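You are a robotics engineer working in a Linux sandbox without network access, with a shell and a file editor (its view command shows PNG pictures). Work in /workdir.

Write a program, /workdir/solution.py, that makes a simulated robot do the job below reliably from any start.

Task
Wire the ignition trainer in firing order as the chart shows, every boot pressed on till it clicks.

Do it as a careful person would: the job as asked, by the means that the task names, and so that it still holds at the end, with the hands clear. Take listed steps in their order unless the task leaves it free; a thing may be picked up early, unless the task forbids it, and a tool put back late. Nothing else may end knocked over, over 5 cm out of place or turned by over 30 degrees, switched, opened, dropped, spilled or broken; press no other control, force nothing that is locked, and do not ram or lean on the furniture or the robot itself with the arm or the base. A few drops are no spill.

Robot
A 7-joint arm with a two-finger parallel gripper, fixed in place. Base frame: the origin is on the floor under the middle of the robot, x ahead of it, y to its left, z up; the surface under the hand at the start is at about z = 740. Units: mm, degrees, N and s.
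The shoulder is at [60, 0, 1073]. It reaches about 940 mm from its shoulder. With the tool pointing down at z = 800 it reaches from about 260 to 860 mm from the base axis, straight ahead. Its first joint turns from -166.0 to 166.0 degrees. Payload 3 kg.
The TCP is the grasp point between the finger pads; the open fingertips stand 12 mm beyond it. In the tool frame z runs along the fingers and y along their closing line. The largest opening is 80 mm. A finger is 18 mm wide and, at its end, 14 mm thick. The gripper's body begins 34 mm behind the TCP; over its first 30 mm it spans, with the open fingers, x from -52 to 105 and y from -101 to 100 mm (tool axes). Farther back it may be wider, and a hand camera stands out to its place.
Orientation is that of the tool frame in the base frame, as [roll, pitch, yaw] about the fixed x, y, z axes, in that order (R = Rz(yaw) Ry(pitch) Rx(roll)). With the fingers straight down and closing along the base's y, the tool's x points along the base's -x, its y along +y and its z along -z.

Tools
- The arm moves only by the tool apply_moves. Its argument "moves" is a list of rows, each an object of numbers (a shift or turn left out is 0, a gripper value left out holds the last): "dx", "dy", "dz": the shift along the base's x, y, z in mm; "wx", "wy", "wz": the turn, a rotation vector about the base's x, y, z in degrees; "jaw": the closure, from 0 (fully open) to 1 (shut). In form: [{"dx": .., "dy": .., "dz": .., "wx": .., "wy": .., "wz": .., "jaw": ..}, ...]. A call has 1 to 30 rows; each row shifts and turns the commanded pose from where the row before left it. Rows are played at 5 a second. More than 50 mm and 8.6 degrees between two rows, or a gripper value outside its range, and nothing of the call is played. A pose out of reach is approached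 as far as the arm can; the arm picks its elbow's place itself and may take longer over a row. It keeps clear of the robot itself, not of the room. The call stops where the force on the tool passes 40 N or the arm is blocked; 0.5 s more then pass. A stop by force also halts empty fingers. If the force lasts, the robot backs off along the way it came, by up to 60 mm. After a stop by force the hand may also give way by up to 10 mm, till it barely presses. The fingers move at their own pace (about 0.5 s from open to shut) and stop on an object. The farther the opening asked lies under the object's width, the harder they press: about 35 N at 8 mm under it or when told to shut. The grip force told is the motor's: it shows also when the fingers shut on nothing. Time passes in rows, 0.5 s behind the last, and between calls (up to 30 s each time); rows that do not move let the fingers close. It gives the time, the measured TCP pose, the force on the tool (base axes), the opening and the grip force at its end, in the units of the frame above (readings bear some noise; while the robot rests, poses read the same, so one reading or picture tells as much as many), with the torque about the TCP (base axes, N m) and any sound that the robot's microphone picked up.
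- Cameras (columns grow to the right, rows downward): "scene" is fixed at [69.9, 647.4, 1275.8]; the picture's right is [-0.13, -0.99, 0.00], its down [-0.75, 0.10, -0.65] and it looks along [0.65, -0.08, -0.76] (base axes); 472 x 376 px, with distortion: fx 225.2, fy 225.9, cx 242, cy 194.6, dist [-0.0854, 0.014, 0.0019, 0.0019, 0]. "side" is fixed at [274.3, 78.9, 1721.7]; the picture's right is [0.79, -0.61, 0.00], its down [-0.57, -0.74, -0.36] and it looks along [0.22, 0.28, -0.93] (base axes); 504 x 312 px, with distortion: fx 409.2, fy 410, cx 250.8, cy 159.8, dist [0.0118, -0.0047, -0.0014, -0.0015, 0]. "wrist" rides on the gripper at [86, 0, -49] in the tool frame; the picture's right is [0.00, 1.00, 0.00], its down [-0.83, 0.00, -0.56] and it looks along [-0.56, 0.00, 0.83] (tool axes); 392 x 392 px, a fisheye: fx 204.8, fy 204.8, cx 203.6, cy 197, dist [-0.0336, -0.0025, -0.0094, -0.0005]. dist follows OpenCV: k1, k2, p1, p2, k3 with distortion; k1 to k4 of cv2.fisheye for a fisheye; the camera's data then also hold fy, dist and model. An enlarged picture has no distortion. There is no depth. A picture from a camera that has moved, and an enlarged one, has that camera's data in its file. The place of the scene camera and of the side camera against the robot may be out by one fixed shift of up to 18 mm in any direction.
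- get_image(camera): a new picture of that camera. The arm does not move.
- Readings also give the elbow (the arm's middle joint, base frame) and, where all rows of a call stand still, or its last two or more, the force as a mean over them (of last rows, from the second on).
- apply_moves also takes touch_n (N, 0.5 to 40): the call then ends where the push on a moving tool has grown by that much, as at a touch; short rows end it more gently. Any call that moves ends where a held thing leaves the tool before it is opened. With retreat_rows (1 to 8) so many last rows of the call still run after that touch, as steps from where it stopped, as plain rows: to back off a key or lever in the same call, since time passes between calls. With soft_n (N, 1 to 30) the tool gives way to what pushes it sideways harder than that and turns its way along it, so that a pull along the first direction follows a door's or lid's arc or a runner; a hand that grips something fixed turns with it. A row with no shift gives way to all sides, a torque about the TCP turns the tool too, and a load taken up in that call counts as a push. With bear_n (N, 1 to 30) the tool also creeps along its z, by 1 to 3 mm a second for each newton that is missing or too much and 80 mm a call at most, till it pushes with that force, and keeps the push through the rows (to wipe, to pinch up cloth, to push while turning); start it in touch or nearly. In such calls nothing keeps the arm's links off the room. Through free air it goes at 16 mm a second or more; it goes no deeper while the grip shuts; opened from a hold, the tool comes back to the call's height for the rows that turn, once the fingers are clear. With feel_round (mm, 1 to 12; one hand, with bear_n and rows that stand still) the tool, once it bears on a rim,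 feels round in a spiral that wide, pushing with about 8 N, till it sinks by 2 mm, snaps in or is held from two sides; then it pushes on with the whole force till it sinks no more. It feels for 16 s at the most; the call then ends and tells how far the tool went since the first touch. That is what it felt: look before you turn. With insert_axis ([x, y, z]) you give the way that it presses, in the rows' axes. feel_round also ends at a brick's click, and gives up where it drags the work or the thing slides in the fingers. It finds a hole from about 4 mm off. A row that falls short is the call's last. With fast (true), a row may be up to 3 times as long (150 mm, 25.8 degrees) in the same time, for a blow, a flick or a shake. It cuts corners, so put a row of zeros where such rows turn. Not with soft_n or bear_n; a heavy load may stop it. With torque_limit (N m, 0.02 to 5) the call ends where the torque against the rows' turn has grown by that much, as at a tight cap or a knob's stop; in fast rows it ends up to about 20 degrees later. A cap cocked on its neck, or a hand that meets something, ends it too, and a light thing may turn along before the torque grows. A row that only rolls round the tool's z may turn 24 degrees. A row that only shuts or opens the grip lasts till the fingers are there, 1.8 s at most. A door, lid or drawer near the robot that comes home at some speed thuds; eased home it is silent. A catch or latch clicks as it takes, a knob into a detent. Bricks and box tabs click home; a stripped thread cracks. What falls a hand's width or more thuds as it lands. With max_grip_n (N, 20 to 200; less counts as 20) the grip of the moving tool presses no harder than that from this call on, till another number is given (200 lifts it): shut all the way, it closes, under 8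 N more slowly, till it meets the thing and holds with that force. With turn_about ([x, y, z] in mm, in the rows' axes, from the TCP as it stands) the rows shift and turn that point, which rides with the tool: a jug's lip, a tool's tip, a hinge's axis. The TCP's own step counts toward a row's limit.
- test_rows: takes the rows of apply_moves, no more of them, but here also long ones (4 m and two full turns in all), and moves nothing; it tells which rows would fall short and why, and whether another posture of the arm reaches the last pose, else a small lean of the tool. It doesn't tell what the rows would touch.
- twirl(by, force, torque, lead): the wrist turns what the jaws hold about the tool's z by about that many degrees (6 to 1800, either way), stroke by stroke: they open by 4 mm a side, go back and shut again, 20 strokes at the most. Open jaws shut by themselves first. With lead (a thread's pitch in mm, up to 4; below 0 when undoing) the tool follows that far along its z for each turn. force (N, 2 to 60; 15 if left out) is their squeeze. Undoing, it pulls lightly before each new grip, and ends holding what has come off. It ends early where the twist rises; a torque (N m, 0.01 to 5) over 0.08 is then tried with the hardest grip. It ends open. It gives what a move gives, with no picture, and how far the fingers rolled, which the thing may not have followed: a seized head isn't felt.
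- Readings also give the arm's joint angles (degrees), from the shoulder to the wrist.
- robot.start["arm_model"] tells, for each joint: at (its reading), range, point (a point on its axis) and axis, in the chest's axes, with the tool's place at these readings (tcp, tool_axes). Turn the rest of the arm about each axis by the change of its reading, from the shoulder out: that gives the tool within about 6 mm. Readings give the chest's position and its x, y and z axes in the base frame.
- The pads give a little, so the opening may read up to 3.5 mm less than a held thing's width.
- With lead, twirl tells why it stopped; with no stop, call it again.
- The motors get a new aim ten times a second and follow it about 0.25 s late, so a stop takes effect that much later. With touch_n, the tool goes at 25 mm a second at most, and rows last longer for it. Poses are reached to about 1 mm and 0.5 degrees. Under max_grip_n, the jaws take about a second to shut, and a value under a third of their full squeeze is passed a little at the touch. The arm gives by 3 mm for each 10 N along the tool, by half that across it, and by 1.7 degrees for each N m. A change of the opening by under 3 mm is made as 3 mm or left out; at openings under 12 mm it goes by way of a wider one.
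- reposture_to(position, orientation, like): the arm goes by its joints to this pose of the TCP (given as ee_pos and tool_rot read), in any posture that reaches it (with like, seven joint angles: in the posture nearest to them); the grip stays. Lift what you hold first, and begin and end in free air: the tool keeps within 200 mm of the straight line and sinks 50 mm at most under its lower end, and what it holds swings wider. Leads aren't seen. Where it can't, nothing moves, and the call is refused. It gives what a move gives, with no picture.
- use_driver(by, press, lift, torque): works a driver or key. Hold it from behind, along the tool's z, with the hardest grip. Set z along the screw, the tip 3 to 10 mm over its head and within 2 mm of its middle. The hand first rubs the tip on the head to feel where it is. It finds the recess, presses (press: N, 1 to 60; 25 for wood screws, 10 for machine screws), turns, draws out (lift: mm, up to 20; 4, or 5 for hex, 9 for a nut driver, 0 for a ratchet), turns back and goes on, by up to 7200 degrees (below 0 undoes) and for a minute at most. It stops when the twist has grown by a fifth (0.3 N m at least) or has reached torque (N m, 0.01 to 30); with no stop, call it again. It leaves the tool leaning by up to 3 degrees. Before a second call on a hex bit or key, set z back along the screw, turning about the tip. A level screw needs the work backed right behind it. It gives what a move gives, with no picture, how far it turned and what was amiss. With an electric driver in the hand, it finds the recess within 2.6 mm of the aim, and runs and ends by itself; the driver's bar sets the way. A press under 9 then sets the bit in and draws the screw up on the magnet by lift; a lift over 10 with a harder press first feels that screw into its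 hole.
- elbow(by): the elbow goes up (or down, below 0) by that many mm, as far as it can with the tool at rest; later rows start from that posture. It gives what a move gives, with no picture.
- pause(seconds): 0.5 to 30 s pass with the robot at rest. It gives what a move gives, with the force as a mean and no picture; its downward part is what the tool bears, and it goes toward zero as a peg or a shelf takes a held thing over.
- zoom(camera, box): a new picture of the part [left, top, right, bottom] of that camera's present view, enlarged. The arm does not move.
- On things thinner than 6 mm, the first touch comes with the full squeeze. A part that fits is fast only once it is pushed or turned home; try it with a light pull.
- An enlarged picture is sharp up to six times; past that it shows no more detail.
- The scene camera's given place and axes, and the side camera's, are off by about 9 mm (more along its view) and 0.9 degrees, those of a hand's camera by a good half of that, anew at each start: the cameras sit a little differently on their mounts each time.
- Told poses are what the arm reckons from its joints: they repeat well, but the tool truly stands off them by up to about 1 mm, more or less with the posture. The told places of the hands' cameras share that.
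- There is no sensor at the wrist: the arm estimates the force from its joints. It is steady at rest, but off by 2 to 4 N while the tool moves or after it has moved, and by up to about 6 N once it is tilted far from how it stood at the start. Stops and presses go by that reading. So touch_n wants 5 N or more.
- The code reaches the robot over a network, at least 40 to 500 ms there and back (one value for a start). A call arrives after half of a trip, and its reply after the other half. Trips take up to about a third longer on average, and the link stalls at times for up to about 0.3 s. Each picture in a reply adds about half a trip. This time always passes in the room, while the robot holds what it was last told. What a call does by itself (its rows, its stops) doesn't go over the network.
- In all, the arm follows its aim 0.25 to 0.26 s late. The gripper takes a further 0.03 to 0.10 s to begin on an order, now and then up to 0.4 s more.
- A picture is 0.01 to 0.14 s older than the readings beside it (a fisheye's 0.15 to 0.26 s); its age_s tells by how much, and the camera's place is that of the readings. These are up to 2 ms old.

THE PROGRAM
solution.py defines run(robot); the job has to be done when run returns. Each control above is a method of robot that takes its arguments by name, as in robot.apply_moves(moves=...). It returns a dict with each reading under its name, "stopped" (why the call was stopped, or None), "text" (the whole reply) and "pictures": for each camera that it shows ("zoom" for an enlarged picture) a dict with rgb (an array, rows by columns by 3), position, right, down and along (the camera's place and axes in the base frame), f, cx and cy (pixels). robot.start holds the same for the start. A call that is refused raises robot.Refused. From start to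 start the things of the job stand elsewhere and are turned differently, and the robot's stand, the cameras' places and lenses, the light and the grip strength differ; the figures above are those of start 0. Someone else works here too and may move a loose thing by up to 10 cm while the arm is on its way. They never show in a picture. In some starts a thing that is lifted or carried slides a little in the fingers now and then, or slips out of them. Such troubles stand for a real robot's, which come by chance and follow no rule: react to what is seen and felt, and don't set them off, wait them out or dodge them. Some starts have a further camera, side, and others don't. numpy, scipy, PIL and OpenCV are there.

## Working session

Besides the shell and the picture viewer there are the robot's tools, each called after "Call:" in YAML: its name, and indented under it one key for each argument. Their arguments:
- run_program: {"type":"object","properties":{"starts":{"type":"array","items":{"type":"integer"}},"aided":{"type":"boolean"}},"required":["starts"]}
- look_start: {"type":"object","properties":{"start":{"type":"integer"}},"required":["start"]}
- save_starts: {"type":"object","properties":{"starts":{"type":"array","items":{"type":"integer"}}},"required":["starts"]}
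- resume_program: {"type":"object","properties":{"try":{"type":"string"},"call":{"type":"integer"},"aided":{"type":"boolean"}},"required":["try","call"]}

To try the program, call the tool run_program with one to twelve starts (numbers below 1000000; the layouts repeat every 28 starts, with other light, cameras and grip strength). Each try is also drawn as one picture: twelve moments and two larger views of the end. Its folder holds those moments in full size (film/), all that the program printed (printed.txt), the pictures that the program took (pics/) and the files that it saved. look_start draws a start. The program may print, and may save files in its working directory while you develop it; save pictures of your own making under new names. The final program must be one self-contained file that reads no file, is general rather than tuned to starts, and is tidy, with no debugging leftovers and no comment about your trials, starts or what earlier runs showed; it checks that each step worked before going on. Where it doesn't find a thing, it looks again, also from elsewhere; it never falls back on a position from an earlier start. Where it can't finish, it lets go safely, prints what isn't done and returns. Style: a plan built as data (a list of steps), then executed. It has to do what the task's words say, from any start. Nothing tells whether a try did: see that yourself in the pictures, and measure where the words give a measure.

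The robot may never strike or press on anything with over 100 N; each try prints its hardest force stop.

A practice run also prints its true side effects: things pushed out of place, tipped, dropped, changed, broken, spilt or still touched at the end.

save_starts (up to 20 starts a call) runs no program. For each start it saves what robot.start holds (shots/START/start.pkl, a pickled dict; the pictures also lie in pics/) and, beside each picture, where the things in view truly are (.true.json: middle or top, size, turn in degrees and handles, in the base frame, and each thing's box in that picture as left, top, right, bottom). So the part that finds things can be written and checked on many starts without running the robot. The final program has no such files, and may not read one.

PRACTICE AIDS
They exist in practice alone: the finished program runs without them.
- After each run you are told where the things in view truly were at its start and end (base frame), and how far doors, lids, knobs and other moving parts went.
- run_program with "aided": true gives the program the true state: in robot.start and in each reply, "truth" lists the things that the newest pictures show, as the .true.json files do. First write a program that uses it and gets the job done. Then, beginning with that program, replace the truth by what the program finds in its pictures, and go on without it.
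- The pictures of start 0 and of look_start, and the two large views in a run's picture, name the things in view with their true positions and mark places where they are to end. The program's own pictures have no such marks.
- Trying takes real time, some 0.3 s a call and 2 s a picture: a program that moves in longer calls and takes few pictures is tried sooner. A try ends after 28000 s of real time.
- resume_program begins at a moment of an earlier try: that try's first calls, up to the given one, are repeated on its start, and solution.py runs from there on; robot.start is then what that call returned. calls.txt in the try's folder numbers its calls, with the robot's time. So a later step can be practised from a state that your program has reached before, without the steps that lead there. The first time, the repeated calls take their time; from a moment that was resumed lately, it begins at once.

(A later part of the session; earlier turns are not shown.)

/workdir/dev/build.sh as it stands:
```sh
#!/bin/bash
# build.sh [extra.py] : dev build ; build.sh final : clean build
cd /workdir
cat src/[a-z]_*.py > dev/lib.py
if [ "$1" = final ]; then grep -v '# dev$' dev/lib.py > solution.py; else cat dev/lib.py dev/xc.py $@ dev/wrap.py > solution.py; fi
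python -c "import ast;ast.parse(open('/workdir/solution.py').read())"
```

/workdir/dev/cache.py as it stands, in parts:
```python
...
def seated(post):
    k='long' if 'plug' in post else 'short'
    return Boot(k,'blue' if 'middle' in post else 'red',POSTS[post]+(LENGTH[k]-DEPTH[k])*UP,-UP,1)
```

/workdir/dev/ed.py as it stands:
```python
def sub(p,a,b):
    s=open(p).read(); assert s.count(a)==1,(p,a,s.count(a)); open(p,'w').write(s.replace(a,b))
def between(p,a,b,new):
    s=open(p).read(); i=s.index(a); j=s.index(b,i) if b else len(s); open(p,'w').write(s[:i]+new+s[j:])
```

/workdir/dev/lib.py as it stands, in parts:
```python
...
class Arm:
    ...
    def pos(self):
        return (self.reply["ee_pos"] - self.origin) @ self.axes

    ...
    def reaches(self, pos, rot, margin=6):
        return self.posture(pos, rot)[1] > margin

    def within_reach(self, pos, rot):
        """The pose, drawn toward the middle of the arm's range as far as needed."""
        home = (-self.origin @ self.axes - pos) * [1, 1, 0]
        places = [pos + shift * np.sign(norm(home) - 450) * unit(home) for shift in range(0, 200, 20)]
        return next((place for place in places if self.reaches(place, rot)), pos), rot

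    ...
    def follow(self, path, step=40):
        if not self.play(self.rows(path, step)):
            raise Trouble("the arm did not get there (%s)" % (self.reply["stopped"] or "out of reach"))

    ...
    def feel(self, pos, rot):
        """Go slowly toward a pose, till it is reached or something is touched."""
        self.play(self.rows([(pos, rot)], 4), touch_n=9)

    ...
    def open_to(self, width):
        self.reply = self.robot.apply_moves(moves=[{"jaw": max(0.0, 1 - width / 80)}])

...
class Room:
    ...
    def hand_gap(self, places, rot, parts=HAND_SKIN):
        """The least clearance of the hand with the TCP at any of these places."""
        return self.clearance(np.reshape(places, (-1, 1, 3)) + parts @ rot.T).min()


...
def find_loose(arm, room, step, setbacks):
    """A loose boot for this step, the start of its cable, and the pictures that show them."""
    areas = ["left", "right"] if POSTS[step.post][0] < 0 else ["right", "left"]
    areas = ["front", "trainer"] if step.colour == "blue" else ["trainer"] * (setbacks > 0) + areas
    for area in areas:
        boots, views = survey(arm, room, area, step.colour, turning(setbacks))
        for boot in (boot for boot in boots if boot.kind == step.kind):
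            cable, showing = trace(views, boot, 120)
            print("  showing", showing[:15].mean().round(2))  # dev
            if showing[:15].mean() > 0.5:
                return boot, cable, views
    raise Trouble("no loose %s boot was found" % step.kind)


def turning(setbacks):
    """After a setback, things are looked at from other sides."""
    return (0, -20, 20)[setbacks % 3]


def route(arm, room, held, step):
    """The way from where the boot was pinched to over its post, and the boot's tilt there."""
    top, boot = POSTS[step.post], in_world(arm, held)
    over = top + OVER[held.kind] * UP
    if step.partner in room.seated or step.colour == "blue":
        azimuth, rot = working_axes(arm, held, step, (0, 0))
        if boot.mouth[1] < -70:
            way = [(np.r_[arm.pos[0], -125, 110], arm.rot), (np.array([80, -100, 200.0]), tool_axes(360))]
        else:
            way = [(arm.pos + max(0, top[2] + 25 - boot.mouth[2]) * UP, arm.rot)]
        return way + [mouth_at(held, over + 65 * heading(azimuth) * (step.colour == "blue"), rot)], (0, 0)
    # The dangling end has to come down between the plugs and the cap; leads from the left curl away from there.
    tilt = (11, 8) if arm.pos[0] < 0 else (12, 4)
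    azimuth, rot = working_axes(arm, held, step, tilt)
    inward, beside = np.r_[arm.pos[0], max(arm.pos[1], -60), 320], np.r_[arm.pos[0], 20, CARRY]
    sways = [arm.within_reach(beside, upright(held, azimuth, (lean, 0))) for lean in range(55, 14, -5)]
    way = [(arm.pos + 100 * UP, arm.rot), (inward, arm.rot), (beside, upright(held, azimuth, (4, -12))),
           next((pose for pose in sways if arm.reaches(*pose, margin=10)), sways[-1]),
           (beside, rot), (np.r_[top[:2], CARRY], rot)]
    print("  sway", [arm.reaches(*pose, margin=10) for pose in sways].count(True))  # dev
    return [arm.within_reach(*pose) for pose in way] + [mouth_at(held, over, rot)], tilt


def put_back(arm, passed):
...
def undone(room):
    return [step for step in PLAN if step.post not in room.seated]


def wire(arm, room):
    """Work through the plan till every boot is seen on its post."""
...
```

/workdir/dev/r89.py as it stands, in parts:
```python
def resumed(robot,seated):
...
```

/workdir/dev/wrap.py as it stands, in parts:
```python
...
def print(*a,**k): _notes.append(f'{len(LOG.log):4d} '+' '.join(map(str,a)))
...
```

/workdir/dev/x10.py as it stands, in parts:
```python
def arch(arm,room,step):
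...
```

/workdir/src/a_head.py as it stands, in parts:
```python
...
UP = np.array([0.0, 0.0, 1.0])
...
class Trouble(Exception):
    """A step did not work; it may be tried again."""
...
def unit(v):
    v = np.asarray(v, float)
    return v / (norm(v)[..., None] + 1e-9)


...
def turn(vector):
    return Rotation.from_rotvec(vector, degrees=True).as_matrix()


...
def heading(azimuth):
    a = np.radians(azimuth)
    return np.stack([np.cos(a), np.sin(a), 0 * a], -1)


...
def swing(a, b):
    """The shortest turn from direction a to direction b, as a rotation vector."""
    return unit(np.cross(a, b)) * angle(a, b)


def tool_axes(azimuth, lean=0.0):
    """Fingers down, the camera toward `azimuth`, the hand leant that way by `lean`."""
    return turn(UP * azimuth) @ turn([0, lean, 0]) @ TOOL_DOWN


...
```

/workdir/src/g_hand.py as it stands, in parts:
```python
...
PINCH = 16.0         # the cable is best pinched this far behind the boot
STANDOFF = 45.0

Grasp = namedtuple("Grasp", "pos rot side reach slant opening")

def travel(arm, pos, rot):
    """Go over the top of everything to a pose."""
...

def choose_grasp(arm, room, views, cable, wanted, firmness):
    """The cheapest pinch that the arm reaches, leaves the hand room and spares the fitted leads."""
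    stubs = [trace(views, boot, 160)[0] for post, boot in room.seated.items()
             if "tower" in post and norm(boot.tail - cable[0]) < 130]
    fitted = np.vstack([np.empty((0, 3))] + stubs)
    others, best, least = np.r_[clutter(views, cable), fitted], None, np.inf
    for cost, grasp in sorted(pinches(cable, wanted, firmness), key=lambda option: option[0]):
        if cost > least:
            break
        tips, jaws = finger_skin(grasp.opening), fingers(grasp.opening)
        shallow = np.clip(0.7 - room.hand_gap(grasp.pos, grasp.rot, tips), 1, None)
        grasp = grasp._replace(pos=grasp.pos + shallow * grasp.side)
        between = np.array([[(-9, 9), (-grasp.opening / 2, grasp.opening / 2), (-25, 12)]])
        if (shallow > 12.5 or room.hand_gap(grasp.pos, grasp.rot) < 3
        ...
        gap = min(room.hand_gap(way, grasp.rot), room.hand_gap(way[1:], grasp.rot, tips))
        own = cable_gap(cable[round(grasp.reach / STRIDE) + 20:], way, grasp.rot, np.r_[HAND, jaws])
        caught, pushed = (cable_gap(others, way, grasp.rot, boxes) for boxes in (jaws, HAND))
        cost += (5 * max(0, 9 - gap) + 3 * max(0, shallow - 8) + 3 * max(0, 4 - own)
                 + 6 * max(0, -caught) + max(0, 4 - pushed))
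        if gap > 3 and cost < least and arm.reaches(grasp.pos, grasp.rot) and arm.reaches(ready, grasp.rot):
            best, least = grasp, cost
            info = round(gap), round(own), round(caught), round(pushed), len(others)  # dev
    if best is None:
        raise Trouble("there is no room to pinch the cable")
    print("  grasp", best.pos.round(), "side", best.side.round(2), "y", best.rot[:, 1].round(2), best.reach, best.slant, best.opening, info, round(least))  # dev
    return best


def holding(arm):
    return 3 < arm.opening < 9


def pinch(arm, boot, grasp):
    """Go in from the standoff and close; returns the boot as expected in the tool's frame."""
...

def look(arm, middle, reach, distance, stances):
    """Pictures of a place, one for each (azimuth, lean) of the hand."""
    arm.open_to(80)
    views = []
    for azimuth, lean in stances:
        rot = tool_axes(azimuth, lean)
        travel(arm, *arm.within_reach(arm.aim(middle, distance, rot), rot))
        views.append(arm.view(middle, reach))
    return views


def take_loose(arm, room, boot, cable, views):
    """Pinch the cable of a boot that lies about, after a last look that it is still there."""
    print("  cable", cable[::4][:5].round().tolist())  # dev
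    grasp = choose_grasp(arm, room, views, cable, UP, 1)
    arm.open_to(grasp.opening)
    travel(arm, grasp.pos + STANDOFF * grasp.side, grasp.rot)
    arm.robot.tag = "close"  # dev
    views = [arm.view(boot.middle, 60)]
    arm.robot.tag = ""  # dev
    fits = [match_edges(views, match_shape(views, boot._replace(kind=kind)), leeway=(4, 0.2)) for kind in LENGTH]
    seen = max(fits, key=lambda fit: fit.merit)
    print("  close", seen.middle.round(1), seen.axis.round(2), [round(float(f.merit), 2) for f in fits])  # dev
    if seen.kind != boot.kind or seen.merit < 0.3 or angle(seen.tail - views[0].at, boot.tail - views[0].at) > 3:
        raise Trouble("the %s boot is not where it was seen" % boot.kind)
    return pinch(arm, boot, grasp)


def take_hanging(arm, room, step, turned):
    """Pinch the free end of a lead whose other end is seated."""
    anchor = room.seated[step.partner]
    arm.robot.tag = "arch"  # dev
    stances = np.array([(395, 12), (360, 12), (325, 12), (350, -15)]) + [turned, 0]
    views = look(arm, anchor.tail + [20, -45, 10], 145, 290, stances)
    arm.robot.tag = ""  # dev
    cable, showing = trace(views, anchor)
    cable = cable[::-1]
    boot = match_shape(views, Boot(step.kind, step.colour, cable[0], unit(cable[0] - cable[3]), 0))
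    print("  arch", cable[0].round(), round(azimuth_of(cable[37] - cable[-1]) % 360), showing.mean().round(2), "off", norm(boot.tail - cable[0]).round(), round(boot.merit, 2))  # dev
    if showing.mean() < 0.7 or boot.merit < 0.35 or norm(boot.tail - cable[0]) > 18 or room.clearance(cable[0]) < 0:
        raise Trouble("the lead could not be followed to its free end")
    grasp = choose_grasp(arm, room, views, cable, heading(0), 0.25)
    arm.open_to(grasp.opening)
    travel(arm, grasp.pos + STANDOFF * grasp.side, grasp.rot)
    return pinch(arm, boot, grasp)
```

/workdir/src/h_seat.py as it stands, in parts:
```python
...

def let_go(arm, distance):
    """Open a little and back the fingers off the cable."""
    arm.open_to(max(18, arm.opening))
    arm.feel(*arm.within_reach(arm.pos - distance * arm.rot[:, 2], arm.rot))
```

```bash
cd /workdir; cat src/a_head.py src/b_arm.py src/e_cable.py src/f_room.py; cat dev/xc.py dev/wrap.py
```

```text
"""Wire the ignition trainer.

All lengths are mm and all angles degrees. Once the trainer is found, everything is in
its frame: origin on the table under the middle of the cap, x along the row of plugs
(1 to 4), y from the cap toward the plugs, z up.
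"""
from collections import Counter, namedtuple
from contextlib import suppress
from functools import lru_cache

import cv2
import numpy as np
from scipy.optimize import least_squares
from scipy.spatial.transform import Rotation

UP = np.array([0.0, 0.0, 1.0])
TOOL_DOWN = np.diag([1.0, -1.0, -1.0])
TABLE_HEIGHT = 740.0

# Tops of the posts. Tower 1 has the white ring; 1-3-4-2 runs clockwise from it.
POSTS = {
    "tower 1": (-26, -26, 96.7), "tower 3": (-26, 26, 96.7),
    "tower 4": (26, 26, 96.7), "tower 2": (26, -26, 96.7),
    "middle tower": (0, 0, 108.5),
    "plug 1": (-125, 115, 94.5), "plug 2": (-55, 115, 94.5),
    "plug 3": (15, 115, 94.5), "plug 4": (85, 115, 94.5),
}
POSTS = {name: np.array(top, float) for name, top in POSTS.items()}
TOWERS = np.array([top for name, top in POSTS.items() if "tower" in name])
CHART_WIDTH, CHART_HEIGHT, CHART_SLOPE = 420.0, 265.0, 2.08


class Trouble(Exception):
    """A step did not work; it may be tried again."""


# ---------------------------------------------------------------- geometry

def norm(v):
    return np.linalg.norm(v, axis=-1)


def unit(v):
    v = np.asarray(v, float)
    return v / (norm(v)[..., None] + 1e-9)


def dot(a, b):
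    return np.sum(a * b, axis=-1)


def angle(a, b):
    return np.degrees(np.arccos(np.clip(dot(unit(a), unit(b)), -1, 1)))


def turn(vector):
    return Rotation.from_rotvec(vector, degrees=True).as_matrix()


def turn_vector(matrix):
    return Rotation.from_matrix(matrix).as_rotvec(degrees=True)


def heading(azimuth):
    a = np.radians(azimuth)
    return np.stack([np.cos(a), np.sin(a), 0 * a], -1)


def azimuth_of(v):
    return np.degrees(np.arctan2(v[1], v[0]))


def wrap(degrees):
    return (degrees + 180) % 360 - 180


def swing(a, b):
    """The shortest turn from direction a to direction b, as a rotation vector."""
    return unit(np.cross(a, b)) * angle(a, b)


def tool_axes(azimuth, lean=0.0):
    """Fingers down, the camera toward `azimuth`, the hand leant that way by `lean`."""
    return turn(UP * azimuth) @ turn([0, lean, 0]) @ TOOL_DOWN


def off_segment(points, a, b):
    """Distances of points from the segment between a and b."""
    part = np.clip(dot(points - a, b - a) / dot(b - a, b - a), 0, 1)
    return norm(points - a - part[..., None] * (b - a))


def grid(*ranges):
    return np.stack(np.meshgrid(*ranges, indexing="ij"), -1).reshape(-1, len(ranges))


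def climb(score, start, spread, rounds=12, count=200):
    """Cross-entropy search for the maximum of a vectorised score."""
    rng = np.random.default_rng(0)
    mean, cover = np.array(start, float), np.diag(np.square(spread, dtype=float))
    for _ in range(rounds):
        tries = rng.multivariate_normal(mean, cover, count, method="cholesky")
        best = tries[np.argsort(-score(tries))[:count // 8]]
        cover = 0.2 * cover + 0.8 * (best - mean).T @ (best - mean) / len(best)
        mean = best.mean(0)
    return mean, score(mean[None])[0]


# ---------------------------------------------------------------- the robot

class Kinematics:
    """The arm's joints, in the base frame."""

    def __init__(self, start):
        model = start["arm_model"]
        self.zero = np.array(model["at"], float)
        self.low, self.high = np.array(model["range"], float).T
        self.low[3] = 30        # there the arm is fully stretched
        self.points = np.array(model["point"]) + start["chest position"]
        self.axes = unit(model["axis"])
        self.tcp = np.array(model["tcp"]) + start["chest position"]
        self.tool = Rotation.from_euler("xyz", start["tool_rot"], degrees=True).as_matrix()

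    def forward(self, joints):
        rot, shift, points, axes = np.eye(3), np.zeros(3), [], []
        turns = turn(self.axes * (joints - self.zero)[:, None])
        for point, axis, step in zip(self.points, self.axes, turns):
            points.append(rot @ point + shift)
            axes.append(rot @ axis)
            shift = shift + rot @ (point - step @ point)
            rot = rot @ step
        return rot @ self.tcp + shift, rot @ self.tool, np.array(points), np.array(axes)

    def solve(self, pos, rot):
        """Joints for a pose with the elbow up, and the margin to their limits (< 0: no reach)."""
        bearing = azimuth_of(pos - self.points[0])
        twist = split_turn(rot)[1]
        joints = np.array([bearing, 20, 0, 110, 0, 50, wrap(bearing - twist - 135) - 45])
        for _ in range(40):
            here, tool, points, axes = self.forward(joints)
            error = np.r_[pos - here, 5.2 * turn_vector(rot @ tool.T)]
            if norm(error) < 1:
                return joints, min((joints - self.low).min(), (self.high - joints).min())
            jacobian = np.r_[np.cross(axes, here - points).T, 300 * axes.T] * [1, 1, 0.4, 1, 1, 1, 1]
            step = jacobian.T @ np.linalg.solve(jacobian @ jacobian.T + 50 * np.eye(6), error)
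            step = np.degrees(step) * [1, 1, 0.4, 1, 1, 1, 1]
            joints = joints + step / max(1, np.abs(step).max() / 15)
        return joints, -90.0


def split_turn(rot):
    """Tool axes as a lean from straight down (a rotation vector) and an azimuth."""
    lean = swing(-UP, rot[:, 2])
    return lean, azimuth_of(turn(-lean) @ rot[:, 0])


class Arm:
    """Moves and readings in the trainer's frame."""

    def __init__(self, robot):
        self.robot = robot
        self.kinematics = Kinematics(robot.start)
        self.origin, self.axes = UP * TABLE_HEIGHT, np.eye(3)
        self.mount, self.gain = np.zeros(6), np.ones(3)
        self.reply = robot.start

    @property
    def base_rot(self):
        return Rotation.from_euler("xyz", self.reply["tool_rot"], degrees=True).as_matrix()

    @property
    def pos(self):
        return (self.reply["ee_pos"] - self.origin) @ self.axes

    @property
    def rot(self):
        return self.axes.T @ self.base_rot

    @property
    def joints(self):
        return np.array(self.reply["joint angles"], float)

    @property
    def force(self):
        return np.array(self.reply.get("mean force", self.reply["ft_force"])) @ self.axes

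    @property
    def opening(self):
        return self.reply["grip_width"]

    def posture(self, pos, rot):
        return self.kinematics.solve(self.origin + self.axes @ pos, self.axes @ rot)

    def reaches(self, pos, rot, margin=6):
        return self.posture(pos, rot)[1] > margin

    def within_reach(self, pos, rot):
        """The pose, drawn toward the middle of the arm's range as far as needed."""
        home = (-self.origin @ self.axes - pos) * [1, 1, 0]
        places = [pos + shift * np.sign(norm(home) - 450) * unit(home) for shift in range(0, 200, 20)]
        return next((place for place in places if self.reaches(place, rot)), pos), rot

    def rows(self, path, step):
        """Rows (shift, turn) through a list of poses; the wrist turns the way that its last joint allows."""
        rows, pos, rot, joints = [], self.pos, self.rot, self.joints
        for goal, goal_rot in path:
            (lean, twist), (goal_lean, goal_twist) = split_turn(rot), split_turn(goal_rot)
            spin = wrap(goal_twist - twist)
            if abs(spin) > 20:
                goal_joints = self.posture(goal, goal_rot)[0]
                expected = (goal_joints - joints) @ [1, 0, 1, 0, 0, 0, -1]
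                spin, joints = expected + wrap(spin - expected), goal_joints
            count = int(max(norm(goal - pos) / step, (abs(spin) + norm(goal_lean - lean)) / 8)) + 1
            for part in np.arange(1, count + 1) / count:
                before, rot = rot, turn(lean + part * (goal_lean - lean)) @ tool_axes(twist + part * spin)
                rows.append(((goal - pos) / count, turn_vector(rot @ before.T)))
            pos = goal
        return rows

    def play(self, rows, **options):
        """Play rows; False if the arm was stopped or fell short."""
        keys = ("dx", "dy", "dz", "wx", "wy", "wz")
        moves = [dict(zip(keys, np.r_[self.axes @ shift, self.axes @ spin].tolist())) for shift, spin in rows]
        for first in range(0, len(moves), 30):
            self.reply = self.robot.apply_moves(moves=moves[first:first + 30], **options)
            if self.reply["stopped"] or "out of reach" in self.reply["text"]:
                return False
        return True

    def follow(self, path, step=40):
        if not self.play(self.rows(path, step)):
            raise Trouble("the arm did not get there (%s)" % (self.reply["stopped"] or "out of reach"))

    def go(self, pos, rot=None, step=40):
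        self.follow([(pos, self.rot if rot is None else rot)], step)

    def feel(self, pos, rot):
        """Go slowly toward a pose, till it is reached or something is touched."""
        self.play(self.rows([(pos, rot)], 4), touch_n=9)

    def lift_elbow(self):
        """In free air, undo the elbow's slow drift to one side."""
        joints, margin = self.posture(self.pos, self.rot)
        if margin > 6 and abs(joints[0] - self.joints[0]) > 20:
            print("  reposture", self.joints.round(), joints.round())  # dev
            self.reply = self.robot.reposture_to(position=list(self.reply["ee_pos"]),
                                                 orientation=list(self.reply["tool_rot"]), like=joints.tolist())

    def open_to(self, width):
        self.reply = self.robot.apply_moves(moves=[{"jaw": max(0.0, 1 - width / 80)}])

    def view(self, target, reach):
        """An enlarged wrist picture of all within `reach` of `target`."""
        self.reply = self.robot.pause(seconds=0.5)
        lens = self.robot.start["pictures"]["wrist"]
        x, y, z = ((target - self.pos) @ self.rot - CAMERA_AT) @ CAMERA_AXES
        centre, half = np.array([lens["cx"], lens["cy"]]), lens["f"] * np.arctan(reach / norm([x, y, z]))
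        offset = unit([x, y]) * lens["f"] * np.arctan2(np.hypot(x, y), z)
        size = np.array(lens["rgb"].shape[1::-1])
        box = np.r_[0, 0, size]
        if half < 150:
            # The box has to stay inside the fisheye's circle.
            shrink = min(1, (min(size) / 2 - 4) / norm(abs(offset) + half))
            box = np.clip(np.tile(centre, 2) + shrink * np.r_[offset - half, offset + half], 0, np.tile(size, 2))
        box = [float(edge) for edge in box]
        picture = self.robot.zoom(camera="wrist", box=box)["pictures"]["zoom"]
        return self.as_view(picture)

    def as_view(self, picture):
        view = View(picture, self.base_rot, self.gain).place(self.origin, self.axes, self.mount)
        for way in (-1, 1):
            pad = grid([-10, 10], way * (self.opening / 2 + np.array([-1, 15])), [-22, 13])
            hull = cv2.convexHull(view.project(self.pos + pad @ self.rot.T).astype(np.int32))
            cv2.fillConvexPoly(view.rubber, hull, 0)
        return view

    def aim(self, target, distance, rot):
        """The TCP that puts `target` in the middle of the wrist camera's view."""
        return target - rot @ (CAMERA_AT + distance * CAMERA_AXES[:, 2])


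STILL = (np.zeros(3), np.zeros(3))
CAMERA_AT = np.array([86.0, 0.0, -49.0])
CAMERA_AXES = np.array([[0, 1, 0], [-0.8278, 0, -0.5611], [-0.5611, 0, 0.8278]]).T


# ---------------------------------------------------------------- following cables

LEAD_LENGTH = 348.0     # a red lead's cable, from tail to tail
STRIDE = 4.0            # a traced cable is a row of points this far apart


def cable_layer(view, colour, near):
    """How much each pixel looks like the middle of a cable about as far away as `near`."""
    r, g, b = np.moveaxis(view.smooth, 2, 0)
    excess = r - np.maximum(g, b) if colour == "red" else b - np.maximum(r, g)
    radius = CABLE_RADIUS * view.scale(near)
    disc = cv2.getStructuringElement(cv2.MORPH_ELLIPSE, (2 * int(2.2 * radius) + 1,) * 2)
    narrow = cv2.morphologyEx(excess, cv2.MORPH_TOPHAT, disc) / np.maximum(excess, 20)
    return cv2.GaussianBlur(view.cable[colour] * ramp(narrow, 0.05, 0.35), (0, 0), 0.6 * radius)


def trace(views, boot, length=LEAD_LENGTH, width=600):
    """Follow the cable out of a boot by beam search: points along it, and how well each shows."""
    layers = [cable_layer(view, boot.colour, boot.tail) for view in views]
    ring = np.vstack([[0, 0, 0], 0.08 * heading(np.arange(0, 360, 60)), 0.19 * heading(np.arange(0, 360, 40))])

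    def showing(points):
        shown = np.sort([view.sample(layer, points, 0.2) for view, layer in zip(views, layers)], 0)
        return (shown.mean(0) + shown[-2]) / 2

    starts = boot.tail + grid(*[[-1.5, 0, 1.5]] * 3)
    paths, ways, totals = starts[:, None], np.tile(-boot.axis, (len(starts), 1)), np.zeros(len(starts))
    for _ in range(round(length / STRIDE)):
        first = unit(np.cross(ways, [0.43, 0.76, 0.49]))[:, None]
        second = np.cross(ways[:, None], first)
        ways = unit(ways[:, None] + ring[:, :1] * first + ring[:, 1:2] * second)
        points = paths[:, -1:] + STRIDE * ways
        totals = (totals[:, None] + showing(points) - 4 * dot(ring, ring) - (points[..., 2] < 1)).ravel()
        points, ways = points.reshape(-1, 3), ways.reshape(-1, 3)
        order = np.argsort(-totals)
        cells = np.round(np.c_[points / 2, 5 * ways][order]).astype(np.int64) @ 1009 ** np.arange(6)
        keep = order[np.sort(np.unique(cells, return_index=True)[1])[:width]]
        paths = np.concatenate([paths[keep // len(ring)], points[keep, None]], 1)
        ways, totals = ways[keep], totals[keep]
    return np.maximum(paths[0], [-np.inf, -np.inf, CABLE_RADIUS + 1]), showing(paths[0])


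def clutter(views, cable):
    """Points around the start of a cable at which all pictures show some other cable."""
    steps = np.arange(-150, 151, 5.0)
    points = cable[0] + grid(steps, steps, steps)
    points = points[points[:, 2] > 1]
    for view in views:
        layer = np.maximum(*(cable_layer(view, colour, cable[0]) for colour in view.cable))
        cv2.polylines(layer, [view.project(cable).astype(np.int32)], False, 0, int(12 * view.scale(cable[0])))
        points = points[view.sample(layer, points) > 0.45]
    return points


# ---------------------------------------------------------------- room for the hand

# The hand and its shut fingers, as boxes in the tool's frame.
HAND = np.array([[(-18, 18), (-100, 100), (-60, -35)], [(-23, 23), (-100, 100), (-105, -75)],
                 [(-52, -28), (-13, 13), (-84, -46)], [(79, 103), (-15, 15), (-70, -39)],
                 [(30, 75), (-8, 8), (-92, -72)], [(-42, 42), (-42, 42), (-240, -115)]], float)
FINGERS = np.array([[(-9, 9), (-13, 13), (-12, 12)], [(-10, 10), (-24, 24), (-30, -23)]], float)


def skin(boxes, pitch):
    """Points over the faces of boxes."""
    faces = []
    for box in boxes:
        points = grid(*[np.linspace(low, high, int((high - low) / pitch) + 2) for low, high in box])
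        faces.append(points[np.any((points == box[:, 0]) | (points == box[:, 1]), 1)])
    return np.vstack(faces)


def fingers(opening):
    return FINGERS + np.outer([0, 1, 0], [-opening / 2, opening / 2])


@lru_cache
def finger_skin(opening):
    return skin(fingers(opening), 9)


HAND_SKIN = skin(HAND, 14)

# Upright cylinders (x, y, radius, top) and boxes (x, y, half length, half depth, top).
CYLINDERS = ([(0, 0, 53, 72), (-125, 10, 30, 84), (-125, 10, 11, 120)]
             + [(x, y, 9, z) for x, y, z in TOWERS]
             + [(x, y, r, z) for name, (x, y, _) in POSTS.items() if "plug" in name
                for r, z in ((12, 68), (6, 95))])
BOXES = [(0, 0, 2000, 2000, 0), (-20, 45, 160, 100, 6), (-20, 115, 140, 27, 48), (65, 0, 13, 20, 55)]


class Room:
    """The things on the table: the trainer, the chart and the seated boots."""

    def __init__(self, chart):
        self.chart, self.seated = chart, {}

    def clearance(self, points):
        x, y, z = np.moveaxis(points, -1, 0)
        boots = [(*boot.tail[:2], 11, boot.tail[2] + 5) for boot in self.seated.values()]
        gaps = [np.maximum(np.hypot(x - a, y - b) - r, z - top) for a, b, r, top in CYLINDERS + boots]
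        gaps += [np.max([abs(x - a) - long, abs(y - b) - deep, z - top], 0)
                 for a, b, long, deep, top in BOXES]
        if self.chart is not None:
            across, back, _ = np.moveaxis((points - self.chart * [1, 1, 0]) @ turn(UP * self.chart[2]), -1, 0)
            front = (z - CHART_SLOPE * back) / np.hypot(1, CHART_SLOPE)
            gaps.append(np.max([abs(across) - CHART_WIDTH / 2, front, z - CHART_HEIGHT], 0) - 6)
        return np.min(gaps, 0)

    def hand_gap(self, places, rot, parts=HAND_SKIN):
        """The least clearance of the hand with the TCP at any of these places."""
        return self.clearance(np.reshape(places, (-1, 1, 3)) + parts @ rot.T).min()


def cable_gap(cable, places, rot, boxes):
    """The clearance between a cable (bar two stray points) and parts of the hand at these places."""
    local = (cable[:, None] - np.reshape(places, (-1, 3))) @ rot
    gaps = np.max(abs(local[:, :, None] - boxes.mean(2)) - np.ptp(boxes, axis=2) / 2, 3).min((1, 2))
    return np.sort(np.r_[gaps, 100, 100, 100])[2] - CABLE_RADIUS


def shot(arm,tag,P=(-20,30,140),w=200):
    r=arm.robot; r.tag=tag
    for cam in ('scene',):
        p=r.start['pictures'][cam]; v=View(p).place(arm.origin,arm.axes); c=v.project(np.array(P,float)); h=w*v.scale(np.array(P,float)); H,W=p['rgb'].shape[:2]
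        r.zoom(camera=cam,box=[float(max(0,c[0]-h)),float(max(0,c[1]-h*.8)),float(min(W,c[0]+h)),float(min(H,c[1]+h*.8))])
    r.tag=''
def truth(arm,tag):
    if 'truth' not in arm.robot.start: return
    seen={}
    for cam in ('scene','side'):
        if cam not in arm.robot.start['pictures']: continue
        for t in arm.robot.get_image(camera=cam).get('truth',[]):
            c=(np.array(t['centre'])-arm.origin)@arm.axes
            if 'boot' in t['name'] and c[2]>13: seen[tuple((c/6).round())]=f"{t['name'][0]}{c.round().astype(int).tolist()}{t.get('tilt','')}"
    print('   T',' '.join(seen.values()))
# ---- dev wrapper
import pickle, traceback, time, builtins
np.set_printoptions(suppress=True,linewidth=200)
_notes=[]
def print(*a,**k): _notes.append(f'{len(LOG.log):4d} '+' '.join(map(str,a)))
class _Log:
    def __init__(s,robot): s._r=robot; s.start=robot.start; s.Refused=robot.Refused; s.log=[('start',{},robot.start,'')]; s.tag=''
    def __getattr__(s,n):
        f=getattr(s._r,n)
        def call(**k):
            r=f(**k); s.log.append((n,k,r,s.tag)); return r
        return call
_run=run
def run(robot):
    global LOG
    LOG=_Log(robot); t0=time.process_time()
    try: _run(LOG)
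    except Exception: _notes.append('!! '+traceback.format_exc()[-600:])
    finally:
        builtins.print('cpu',round(time.process_time()-t0),'last',[n for n in _notes if 'STEP' in n][-1:],*[(n[-150:] if '!!' in n else n[:60]) for n in _notes if '!!' in n or 'setback' in n or 'missed' in n],sep=' ; ')
        open('notes.txt','w').write('\n'.join(_notes)+'\n'); pickle.dump(LOG.log,open('log.pkl','wb'))
```

```bash
cd /workdir; ls runs | tail -8; grep -h -E "arch|grasp|swing" runs/051*/notes.txt | cut -c1-330; echo; grep -h "grasp" runs/04[56]*/notes.txt | awk '{print $NF}' | sort -n | uniq -c | tail -30
```

```text
046_start28269
046_start28298
046_start28327
047_start28089
048_start28089
049_start28089
050_start28089
051_start28089
  21 arch 259 [[-55.0, 114.0, 128.0], [-57.0, 103.0, 166.0], [-68.0, 82.0, 198.0], [-78.0, 52.0, 220.0], [-81.0, 14.0, 212.0], [-80.0, -10.0, 181.0], [-75.0, -2.0, 144.0], [-67.0, 17.0, 110.0], [-64.0, 34.0, 73.0]] [-63.  45.  48.]
  21   grasp [-67.  16. 114.] side [0.63 0.65 0.42] y [ 0.75 -0.64 -0.15] 72.0 45 24 (9, -14, 11, -13, 125) 157
  21 swing [-19.69436648  42.07392866  12.07958839] 47.9999999975671
  50 arch 269 [[-54.0, 114.0, 130.0], [-50.0, 103.0, 169.0], [-54.0, 82.0, 202.0], [-57.0, 51.0, 225.0], [-59.0, 13.0, 215.0], [-56.0, -11.0, 184.0], [-51.0, 1.0, 147.0], [-49.0, 18.0, 111.0], [-51.0, 34.0, 75.0]] [-50.  45.  49.]
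  50   grasp [-48.  17. 115.] side [0.77 0.59 0.26] y [ 0.63 -0.77 -0.1 ] 72.0 45 29 (8, -15, 5, 2, 136) 150
  50 swing [-30.65976542  34.39473931  13.45290646] 47.99999999613177
  80 arch 288 [[-54.0, 114.0, 128.0], [-44.0, 112.0, 166.0], [-39.0, 100.0, 204.0], [-32.0, 78.0, 234.0], [-26.0, 39.0, 232.0], [-20.0, 11.0, 206.0], [-21.0, 17.0, 168.0], [-24.0, 32.0, 131.0], [-30.0, 46.0, 94.0]] [-33.  55.  68.]
  80   grasp [-24.  34. 127.] side [ 0.98  0.2  -0.03] y [ 0.17 -0.92 -0.34] 64.0 45 24 (7, 7, 13, 6, 165) 80
  80 swing [44.62727431 15.61567408 -8.27992209] 47.99999999052678
 110 arch 281 [[-54.0, 114.0, 128.0], [-43.0, 101.0, 164.0], [-36.0, 77.0, 195.0], [-31.0, 45.0, 217.0], [-31.0, 8.0, 207.0], [-29.0, -15.0, 175.0], [-33.0, -2.0, 139.0], [-34.0, 20.0, 106.0], [-40.0, 40.0, 72.0]] [-44.  54.  48.]
 110   grasp [-34.  44.  87.] side [0.34 0.84 0.42] y [ 0.93 -0.22 -0.31] 40.0 45 24 (5, -13, 1, 4, 114) 147

      3 48
      1 49
      2 50
      1 51
      1 54
      1 55
      1 59
      3 62
      1 69
      3 76
      3 79
      1 82
      2 83
      6 84
      6 85
      5 86
      2 87
      9 88
      4 89
      1 90
      4 92
      1 93
      1 95
      1 96
      2 98
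      1 153
      2 155
      1 157
      1 158
      1 162
```

```bash
cd /workdir; cp -r src dev/src_046; PYTHONPATH=dev:$PYTHONPATH python - <<'E'
from ed import *
p='src/g_hand.py'
sub(p,'''STANDOFF = 45.0
''','''STANDOFF = 45.0
AWKWARD = 120.0      # with a pinch that costs more than this, the hand pushes the lead away
''')
sub(p,'''def choose_grasp(arm, room, views, cable, wanted, firmness):
    """The cheapest pinch that the arm reaches, leaves the hand room and spares the fitted leads."""''','''def choose_grasp(arm, room, views, cable, wanted, firmness, limit=np.inf):
    """The cheapest pinch under `limit`, if any, that the arm reaches, has room and spares the fitted leads."""''')
sub(p,"fitted], None, np.inf","fitted], None, limit")
between(p,'''    if best is None:
        raise Trouble("there is no room''','''def holding(arm):''','''    print("  grasp", best and (best.pos.round(), "side", best.side.round(2), "y", best.rot[:, 1].round(2), best.reach, best.slant, best.opening, info), round(min(least, 999)))  # dev
    return best


def approach(arm, grasp):
    """Bring the open fingers to a pinch's standoff."""
    if grasp is None:
        raise Trouble("there is no room to pinch the cable")
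    arm.open_to(grasp.opening)
    travel(arm, grasp.pos + STANDOFF * grasp.side, grasp.rot)


''')
sub(p,'''    grasp = choose_grasp(arm, room, views, cable, UP, 1)
    arm.open_to(grasp.opening)
    travel(arm, grasp.pos + STANDOFF * grasp.side, grasp.rot)
''','''    grasp = choose_grasp(arm, room, views, cable, UP, 1)
    approach(arm, grasp)
''')
sub(p,'''def take_hanging(arm, room, step, turned):
    """Pinch the free end of a lead whose other end is seated."""''','''def find_hanging(arm, room, step, turned):
    """The free boot of a lead whose other end is seated, its cable, and the pictures that show them."""''')
s=open(p).read()
i=s.index("    grasp = choose_grasp(arm, room, views, cable, heading(0), 0.25)")
s=s[:i]+'''    return boot, cable, views


def tip_arch(arm, room, cable):
    """Pinch a lead just over its seated boot and tip its arch toward the side that the hand works from."""
    foot, spot, rot = cable[-1] + 4 * UP, cable[-6], tool_axes(395, 26)
    sweep = unit(swing(cable[-13] - cable[-1], UP + 0.5 * heading(350)))
    poses = [(foot + tip @ (spot - foot), tip @ rot) for tip in turn(np.outer(range(0, 49, 8), sweep))]
    stroke = list(takewhile(lambda pose: arm.reaches(*pose) and room.hand_gap(*pose) > 3, poses))
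    print("  tip", sweep.round(2), len(stroke))  # dev
    if len(stroke) > 2:
        approach(arm, Grasp(spot, rot, heading(395), 0, 0, 26))
        arm.feel(spot, rot)
        arm.open_to(0)
        if holding(arm):
            arm.follow(stroke[1:])
        let_go(arm, 50)


def take_hanging(arm, room, step, turned):
    """Pinch the free end of a lead whose other end is seated; while it hangs awkwardly, tip the arch."""
    for limit in (AWKWARD, AWKWARD, AWKWARD, np.inf):
        boot, cable, views = find_hanging(arm, room, step, turned)
        grasp = choose_grasp(arm, room, views, cable, heading(0), 0.25, limit)
        if grasp is not None or limit > AWKWARD:
            break
        tip_arch(arm, room, cable)
    approach(arm, grasp)
    return pinch(arm, boot, grasp)


'''
s=s.replace('''def look(arm, middle''','''def let_go(arm, distance):
    """Open a little and back the fingers off the cable."""
    arm.open_to(max(18, arm.opening))
    arm.feel(*arm.within_reach(arm.pos - distance * arm.rot[:, 2], arm.rot))


def look(arm, middle''')
open(p,'w').write(s)
p='src/h_seat.py'
s=open(p).read()
s=s[:s.index("def let_go")]
open(p,'w').write(s)
sub('src/a_head.py','from functools import lru_cache\n','from functools import lru_cache\nfrom itertools import takewhile\n')
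E
cat dev/ed.py; sed -n 58,80p src/g_hand.py
cat > dev/x11.py <<'E'
def run(robot):
    arm,room=resumed(robot,3)
    wire(arm,room)
    print('!! left',[s.post for s in undone(room)])
E
dev/build.sh dev/r89.py dev/x11.py
```

```text
def sub(p,a,b):
    s=open(p).read(); assert s.count(a)==1,(p,a,s.count(a)); open(p,'w').write(s.replace(a,b))
def between(p,a,b,new):
    s=open(p).read(); i=s.index(a); j=s.index(b,i) if b else len(s); open(p,'w').write(s[:i]+new+s[j:])
                or cable_gap(fitted, grasp.pos, grasp.rot, between) < 1):
            continue
        ready = grasp.pos + STANDOFF * grasp.side
        way = [grasp.pos, (grasp.pos + ready) / 2] + [ready + rise * UP for rise in (0, 25, 50, 100, 150)]
        gap = min(room.hand_gap(way, grasp.rot), room.hand_gap(way[1:], grasp.rot, tips))
        own = cable_gap(cable[round(grasp.reach / STRIDE) + 20:], way, grasp.rot, np.r_[HAND, jaws])
        caught, pushed = (cable_gap(others, way, grasp.rot, boxes) for boxes in (jaws, HAND))
        cost += (5 * max(0, 9 - gap) + 3 * max(0, shallow - 8) + 3 * max(0, 4 - own)
                 + 6 * max(0, -caught) + max(0, 4 - pushed))
        if gap > 3 and cost < least and arm.reaches(grasp.pos, grasp.rot) and arm.reaches(ready, grasp.rot):
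            best, least = grasp, cost
            info = round(gap), round(own), round(caught), round(pushed), len(others)  # dev
    print("  grasp", best and (best.pos.round(), "side", best.side.round(2), "y", best.rot[:, 1].round(2), best.reach, best.slant, best.opening, info), round(min(least, 999)))  # dev
    return best


def approach(arm, grasp):
    """Bring the open fingers to a pinch's standoff."""
    if grasp is None:
        raise Trouble("there is no room to pinch the cable")
    arm.open_to(grasp.opening)
    travel(arm, grasp.pos + STANDOFF * grasp.side, grasp.rot)
```

```bash
cd /workdir; sed -n 80,175p src/g_hand.py; tail -12 src/h_seat.py; tail -22 solution.py | head -8; cat dev/x11.py; ls runs | tail -3
```

```text
def holding(arm):
    return 3 < arm.opening < 9


def pinch(arm, boot, grasp):
    """Go in from the standoff and close; returns the boot as expected in the tool's frame."""
    arm.feel(grasp.pos, grasp.rot)
    arm.open_to(0)
    print("  pinched", arm.opening, (arm.pos - grasp.pos).round(1), arm.force.round(1))  # dev
    if not holding(arm):
        raise Trouble("the fingers did not close on one cable")
    axis = turn([0, grasp.slant, 0]) @ UP
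    return boot._replace(tail=grasp.reach * axis, axis=axis)


def let_go(arm, distance):
    """Open a little and back the fingers off the cable."""
    arm.open_to(max(18, arm.opening))
    arm.feel(*arm.within_reach(arm.pos - distance * arm.rot[:, 2], arm.rot))


def look(arm, middle, reach, distance, stances):
    """Pictures of a place, one for each (azimuth, lean) of the hand."""
    arm.open_to(80)
    views = []
    for azimuth, lean in stances:
        rot = tool_axes(azimuth, lean)
        travel(arm, *arm.within_reach(arm.aim(middle, distance, rot), rot))
        views.append(arm.view(middle, reach))
    return views


def take_loose(arm, room, boot, cable, views):
    """Pinch the cable of a boot that lies about, after a last look that it is still there."""
    print("  cable", cable[::4][:5].round().tolist())  # dev
    grasp = choose_grasp(arm, room, views, cable, UP, 1)
    approach(arm, grasp)
    arm.robot.tag = "close"  # dev
    views = [arm.view(boot.middle, 60)]
    arm.robot.tag = ""  # dev
    fits = [match_edges(views, match_shape(views, boot._replace(kind=kind)), leeway=(4, 0.2)) for kind in LENGTH]
    seen = max(fits, key=lambda fit: fit.merit)
    print("  close", seen.middle.round(1), seen.axis.round(2), [round(float(f.merit), 2) for f in fits])  # dev
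    if seen.kind != boot.kind or seen.merit < 0.3 or angle(seen.tail - views[0].at, boot.tail - views[0].at) > 3:
        raise Trouble("the %s boot is not where it was seen" % boot.kind)
    return pinch(arm, boot, grasp)


def find_hanging(arm, room, step, turned):
    """The free boot of a lead whose other end is seated, its cable, and the pictures that show them."""
    anchor = room.seated[step.partner]
    arm.robot.tag = "arch"  # dev
    stances = np.array([(395, 12), (360, 12), (325, 12), (350, -15)]) + [turned, 0]
    views = look(arm, anchor.tail + [20, -45, 10], 145, 290, stances)
    arm.robot.tag = ""  # dev
    cable, showing = trace(views, anchor)
    cable = cable[::-1]
    boot = match_shape(views, Boot(step.kind, step.colour, cable[0], unit(cable[0] - cable[3]), 0))
    print("  arch", cable[0].round(), round(azimuth_of(cable[37] - cable[-1]) % 360), showing.mean().round(2), "off", norm(boot.tail - cable[0]).round(), round(boot.merit, 2))  # dev
    if showing.mean() < 0.7 or boot.merit < 0.35 or norm(boot.tail - cable[0]) > 18 or room.clearance(cable[0]) < 0:
        raise Trouble("the lead could not be followed to its free end")
    return boot, cable, views


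def tip_arch(arm, room, cable):
    """Pinch a lead just over its seated boot and tip its arch toward the side that the hand works from."""
    foot, spot, rot = cable[-1] + 4 * UP, cable[-6], tool_axes(395, 26)
    sweep = unit(swing(cable[-13] - cable[-1], UP + 0.5 * heading(350)))
    poses = [(foot + tip @ (spot - foot), tip @ rot) for tip in turn(np.outer(range(0, 49, 8), sweep))]
    stroke = list(takewhile(lambda pose: arm.reaches(*pose) and room.hand_gap(*pose) > 3, poses))
    print("  tip", sweep.round(2), len(stroke))  # dev
    if len(stroke) > 2:
        approach(arm, Grasp(spot, rot, heading(395), 0, 0, 26))
        arm.feel(spot, rot)
        arm.open_to(0)
        if holding(arm):
            arm.follow(stroke[1:])
        let_go(arm, 50)


def take_hanging(arm, room, step, turned):
    """Pinch the free end of a lead whose other end is seated; while it hangs awkwardly, tip the arch."""
    for limit in (AWKWARD, AWKWARD, AWKWARD, np.inf):
        boot, cable, views = find_hanging(arm, room, step, turned)
        grasp = choose_grasp(arm, room, views, cable, heading(0), 0.25, limit)
        if grasp is not None or limit > AWKWARD:
            break
        tip_arch(arm, room, cable)
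    approach(arm, grasp)
    return pinch(arm, boot, grasp)


            return
        arm.go(arm.pos + (depth + 20) * UP, step=10)
    raise Trouble("the boot did not click")


def bend_forward(arm):
    """Kink the cable over its seated boot, so that the lead arches toward the cap."""
    arm.open_to(26)
    start = arm.pos + 8 * UP
    arm.follow([(start, arm.rot), (start + 20 * heading(262), arm.rot), (start, arm.rot)], step=4)


    print('!! left',[s.post for s in undone(room)])
# ---- dev wrapper
import pickle, traceback, time, builtins
np.set_printoptions(suppress=True,linewidth=200)
_notes=[]
def print(*a,**k): _notes.append(f'{len(LOG.log):4d} '+' '.join(map(str,a)))
class _Log:
    def __init__(s,robot): s._r=robot; s.start=robot.start; s.Refused=robot.Refused; s.log=[('start',{},robot.start,'')]; s.tag=''
def run(robot):
    arm,room=resumed(robot,3)
    wire(arm,room)
    print('!! left',[s.post for s in undone(room)])
049_start28089
050_start28089
051_start28089
```

Call:
resume_program:
  try: "046_start28089"
  call: 214

```text
start 28089: the program ran to its end; ended at 974 s after 419 calls; force stops 0; side effects: none; picture: runs/052_start28089/film.png
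truly, at the start (base frame, mm): plug lead middle [-19.0, 612.0, 745.0]; long boot middle [56.0, 522.0, 749.0], turned 63.0 degrees; short boot middle [90.0, 599.0, 751.0], turned -154.0 degrees; plug lead middle [479.0, 107.0, 745.0]; long boot middle [388.0, 180.0, 749.0], turned -173.0 degrees; short boot middle [464.0, 215.0, 751.0], turned 37.0 degrees; plug lead middle [184.0, 770.0, 745.0]; long boot middle [169.0, 653.0, 749.0], turned 16.0 degrees; short boot middle [249.0, 682.0, 751.0], turned 159.0 degrees; plug lead middle [608.0, 226.0, 745.0]; long boot middle [515.0, 297.0, 749.0], turned -171.0 degrees; short boot middle [590.0, 334.0, 751.0], turned 39.0 degrees; coil lead middle [167.0, 422.0, 805.0]; short boot middle [236.0, 307.0, 751.0], turned 41.0 degrees
truly, at the end (base frame, mm): plug lead middle [271.0, 479.0, 942.0]; long boot middle [280.0, 570.0, 840.0], turned 172.0 degrees; short boot middle [252.0, 402.0, 843.0], turned -179.0 degrees; plug lead middle [369.0, 415.0, 944.0]; long boot middle [429.0, 422.0, 839.0], turned -169.0 degrees; short boot middle [325.0, 402.0, 842.0], turned 118.0 degrees; plug lead middle [300.0, 442.0, 942.0]; long boot middle [330.0, 520.0, 839.0], turned 142.0 degrees; short boot middle [288.0, 366.0, 844.0], turned 157.0 degrees; plug lead middle [326.0, 458.0, 945.0]; long boot middle [379.0, 472.0, 839.0], turned -171.0 degrees; short boot middle [289.0, 439.0, 842.0], turned 135.0 degrees; coil lead middle [228.0, 416.0, 922.0]; short boot middle [289.0, 402.0, 854.0], turned 161.0 degrees; chart middle [575.0, 616.0, 873.0], turned -29.0 degrees
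cpu ; 42 ; last ; [' 354 STEP tower 4'] ;  271   missed missed ;  420 !! left []
```

```bash
cd /workdir; head -24 runs/052_start28089/notes.txt | cut -c1-220; grep -n -E "missed|tip" runs/052_start28089/notes.txt; sed -n '/STEP middle/,/STEP plug 4/p' runs/052_start28089/notes.txt | cut -c1-200
```

```text
   5 STEP tower 2
  21   arch [-62.  45.  46.] 258 0.88 off 4.0 0.7
  21   grasp None 120
  21   tip [-0.33  0.91  0.24] 7
  45   arch [-51.  42.  50.] 271 0.88 off 5.0 0.63
  45   grasp None 120
  45   tip [-0.45  0.84  0.29] 7
  63   reposture [ 26. -22.  23. 141.  22.  54. -64.] [ 50. -21.   0. 141.  12.  52. -56.]
  70   arch [-34.  51.  60.] 289 0.93 off 3.0 0.64
  70   grasp (array([-21.,  20., 142.]), 'side', array([ 0.98,  0.19, -0.01]), 'y', array([ 0.17, -0.89, -0.41]), 88.0, 45, 24, (9, 7, 10, 4, 186)) 88
  75   pinched 5.9 [-0.2  0.3 -1. ] [-0.1 -1.9 -2.6]
  76   azimuth 385
  80   held [57.8 -7.3 69.4] [ 0.77 -0.08  0.63] 0.52 [ 17.5 -18.  126.1] 8
  80   azimuth 385
  83   held [57.9 -7.9 70. ] [ 0.79 -0.08  0.61] 0.51 [ 26.3 -25.5 115.7] 2
  86   held [58.  -7.9 69.8] [ 0.79 -0.09  0.6 ] 0.51 [ 26.7 -25.4 105.7] 2
  96   held [ 9.3  0.1 13.2] [ 0.87 -0.06  0.49] 0.54 [ 28.3 -27.2  93.1] 10
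  97     5.2 [-3.4 -2.2  0.6] 5.9 
  98     6.5 [-4.4 -1.2  4. ] 5.9 
  99     8.2 [-4.1 -0.8  9.6] 5.9 
 100     9.1 [-4.3 -0.3 15.2] 5.9 
 101     12.6 [-3.7 -0.8 14.3] 5.9 snap
 108 STEP plug 3
 119   reposture [ 60. -33. -45. 140. -25.  67. -62.] [  9. -22.  -0. 141.   0.  62. -82.]
4:  21   tip [-0.33  0.91  0.24] 7
7:  45   tip [-0.45  0.84  0.29] 7
86: 271   missed missed
 223 STEP middle tower
 225   reposture [ 52. -48.  36. 151.  27.  72.  77.] [ 93. -38.  -0. 153.  -0.  65. 101.]
 230   reposture [ 94. -65. -21. 164. -19.  80.  31.] [ 69. -61.  -0. 165.   0.  77.  11.]
 235   reposture [ 75. -58. -32. 158. -28.  77. -59.] [ 37. -50.  -0. 160.   0.  70. -85.]
 239   seen short [  30. -104.   10.] [ 0.99 -0.09  0.07] 0.64
 239   showing 0.67
 239   cable [[11.0, -102.0, 9.0], [-5.0, -101.0, 7.0], [-21.0, -102.0, 6.0], [-37.0, -103.0, 5.0], [-53.0, -105.0, 5.0]]
 239   grasp (array([  -9., -101.,   16.]), 'side', array([0., 0., 1.]), 'y', array([ 0.42, -0.91,  0.  ]), 20.0, 45, 34, (10, 18, 29, 2, 88)) 35
 241   reposture [ 41. -35.  41. 149. -25.  66. -72.] [ 84. -25.   2. 147. -43.  78. -57.]
 245   close [  30.4 -103.9   10.8] [ 1.   -0.07  0.01] [0.61, 0.3]
 247   pinched 5.5 [-0.3  0.8 -0.2] [ 2.3 -0.2  0.7]
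 248   azimuth 378
 253   held [11.2 -0.3 17.7] [ 0.82 -0.    0.57] 0.63 [ 63.8  20.9 138.2] 10
 253   azimuth 378
 256   held [10.9 -0.4 17.4] [ 0.82 -0.03  0.57] 0.65 [  0.8   0.8 128.9] 1
 259   held [11.2  0.1 17.7] [ 0.83 -0.03  0.56] 0.61 [  0.7   0.4 117.5] 2
 269   held [11.   1.9 10.4] [ 0.81 -0.01  0.58] 0.27 [ -2.    0.1 109.2] 2
 271   held [10.1 -0.9 11.4] [ 0.84 -0.2   0.5 ] 0.6 [ -3.4   9.6 110.2] 12
 271   missed missed
 275   held [12.6  0.1 14.7] [ 0.92 -0.01  0.4 ] 0.65 [  1.7   1.  134.6] 11
 275   azimuth 373
 278   held [12.8 -0.3 14.7] [ 0.89 -0.02  0.46] 0.66 [ -2.6   0.3 128.6] 4
 281   held [13.1 -0.1 14.4] [ 0.89 -0.02  0.46] 0.66 [  0.8  -0.8 117.5] 3
 283     5.5 [-2.2 -4.6 -1.1] 5.9 
 284     7.4 [-1.9 -4.5  1.8] 5.9 
 285     9.2 [-1.8 -3.5  4. ] 5.9 
 286     11.5 [-1.4 -3.5  7.4] 5.9 
 287     14.3 [-1.1 -3.7  8.4] 5.9 
 288     15.9 [-1.3 -4.4 12.6] 5.9 snap
 294   reposture [  76.   14.  -56.  116.   57.  109. -140.] [  23.    8.    1.  117.   50.  101. -136.]
 296 STEP plug 4
```

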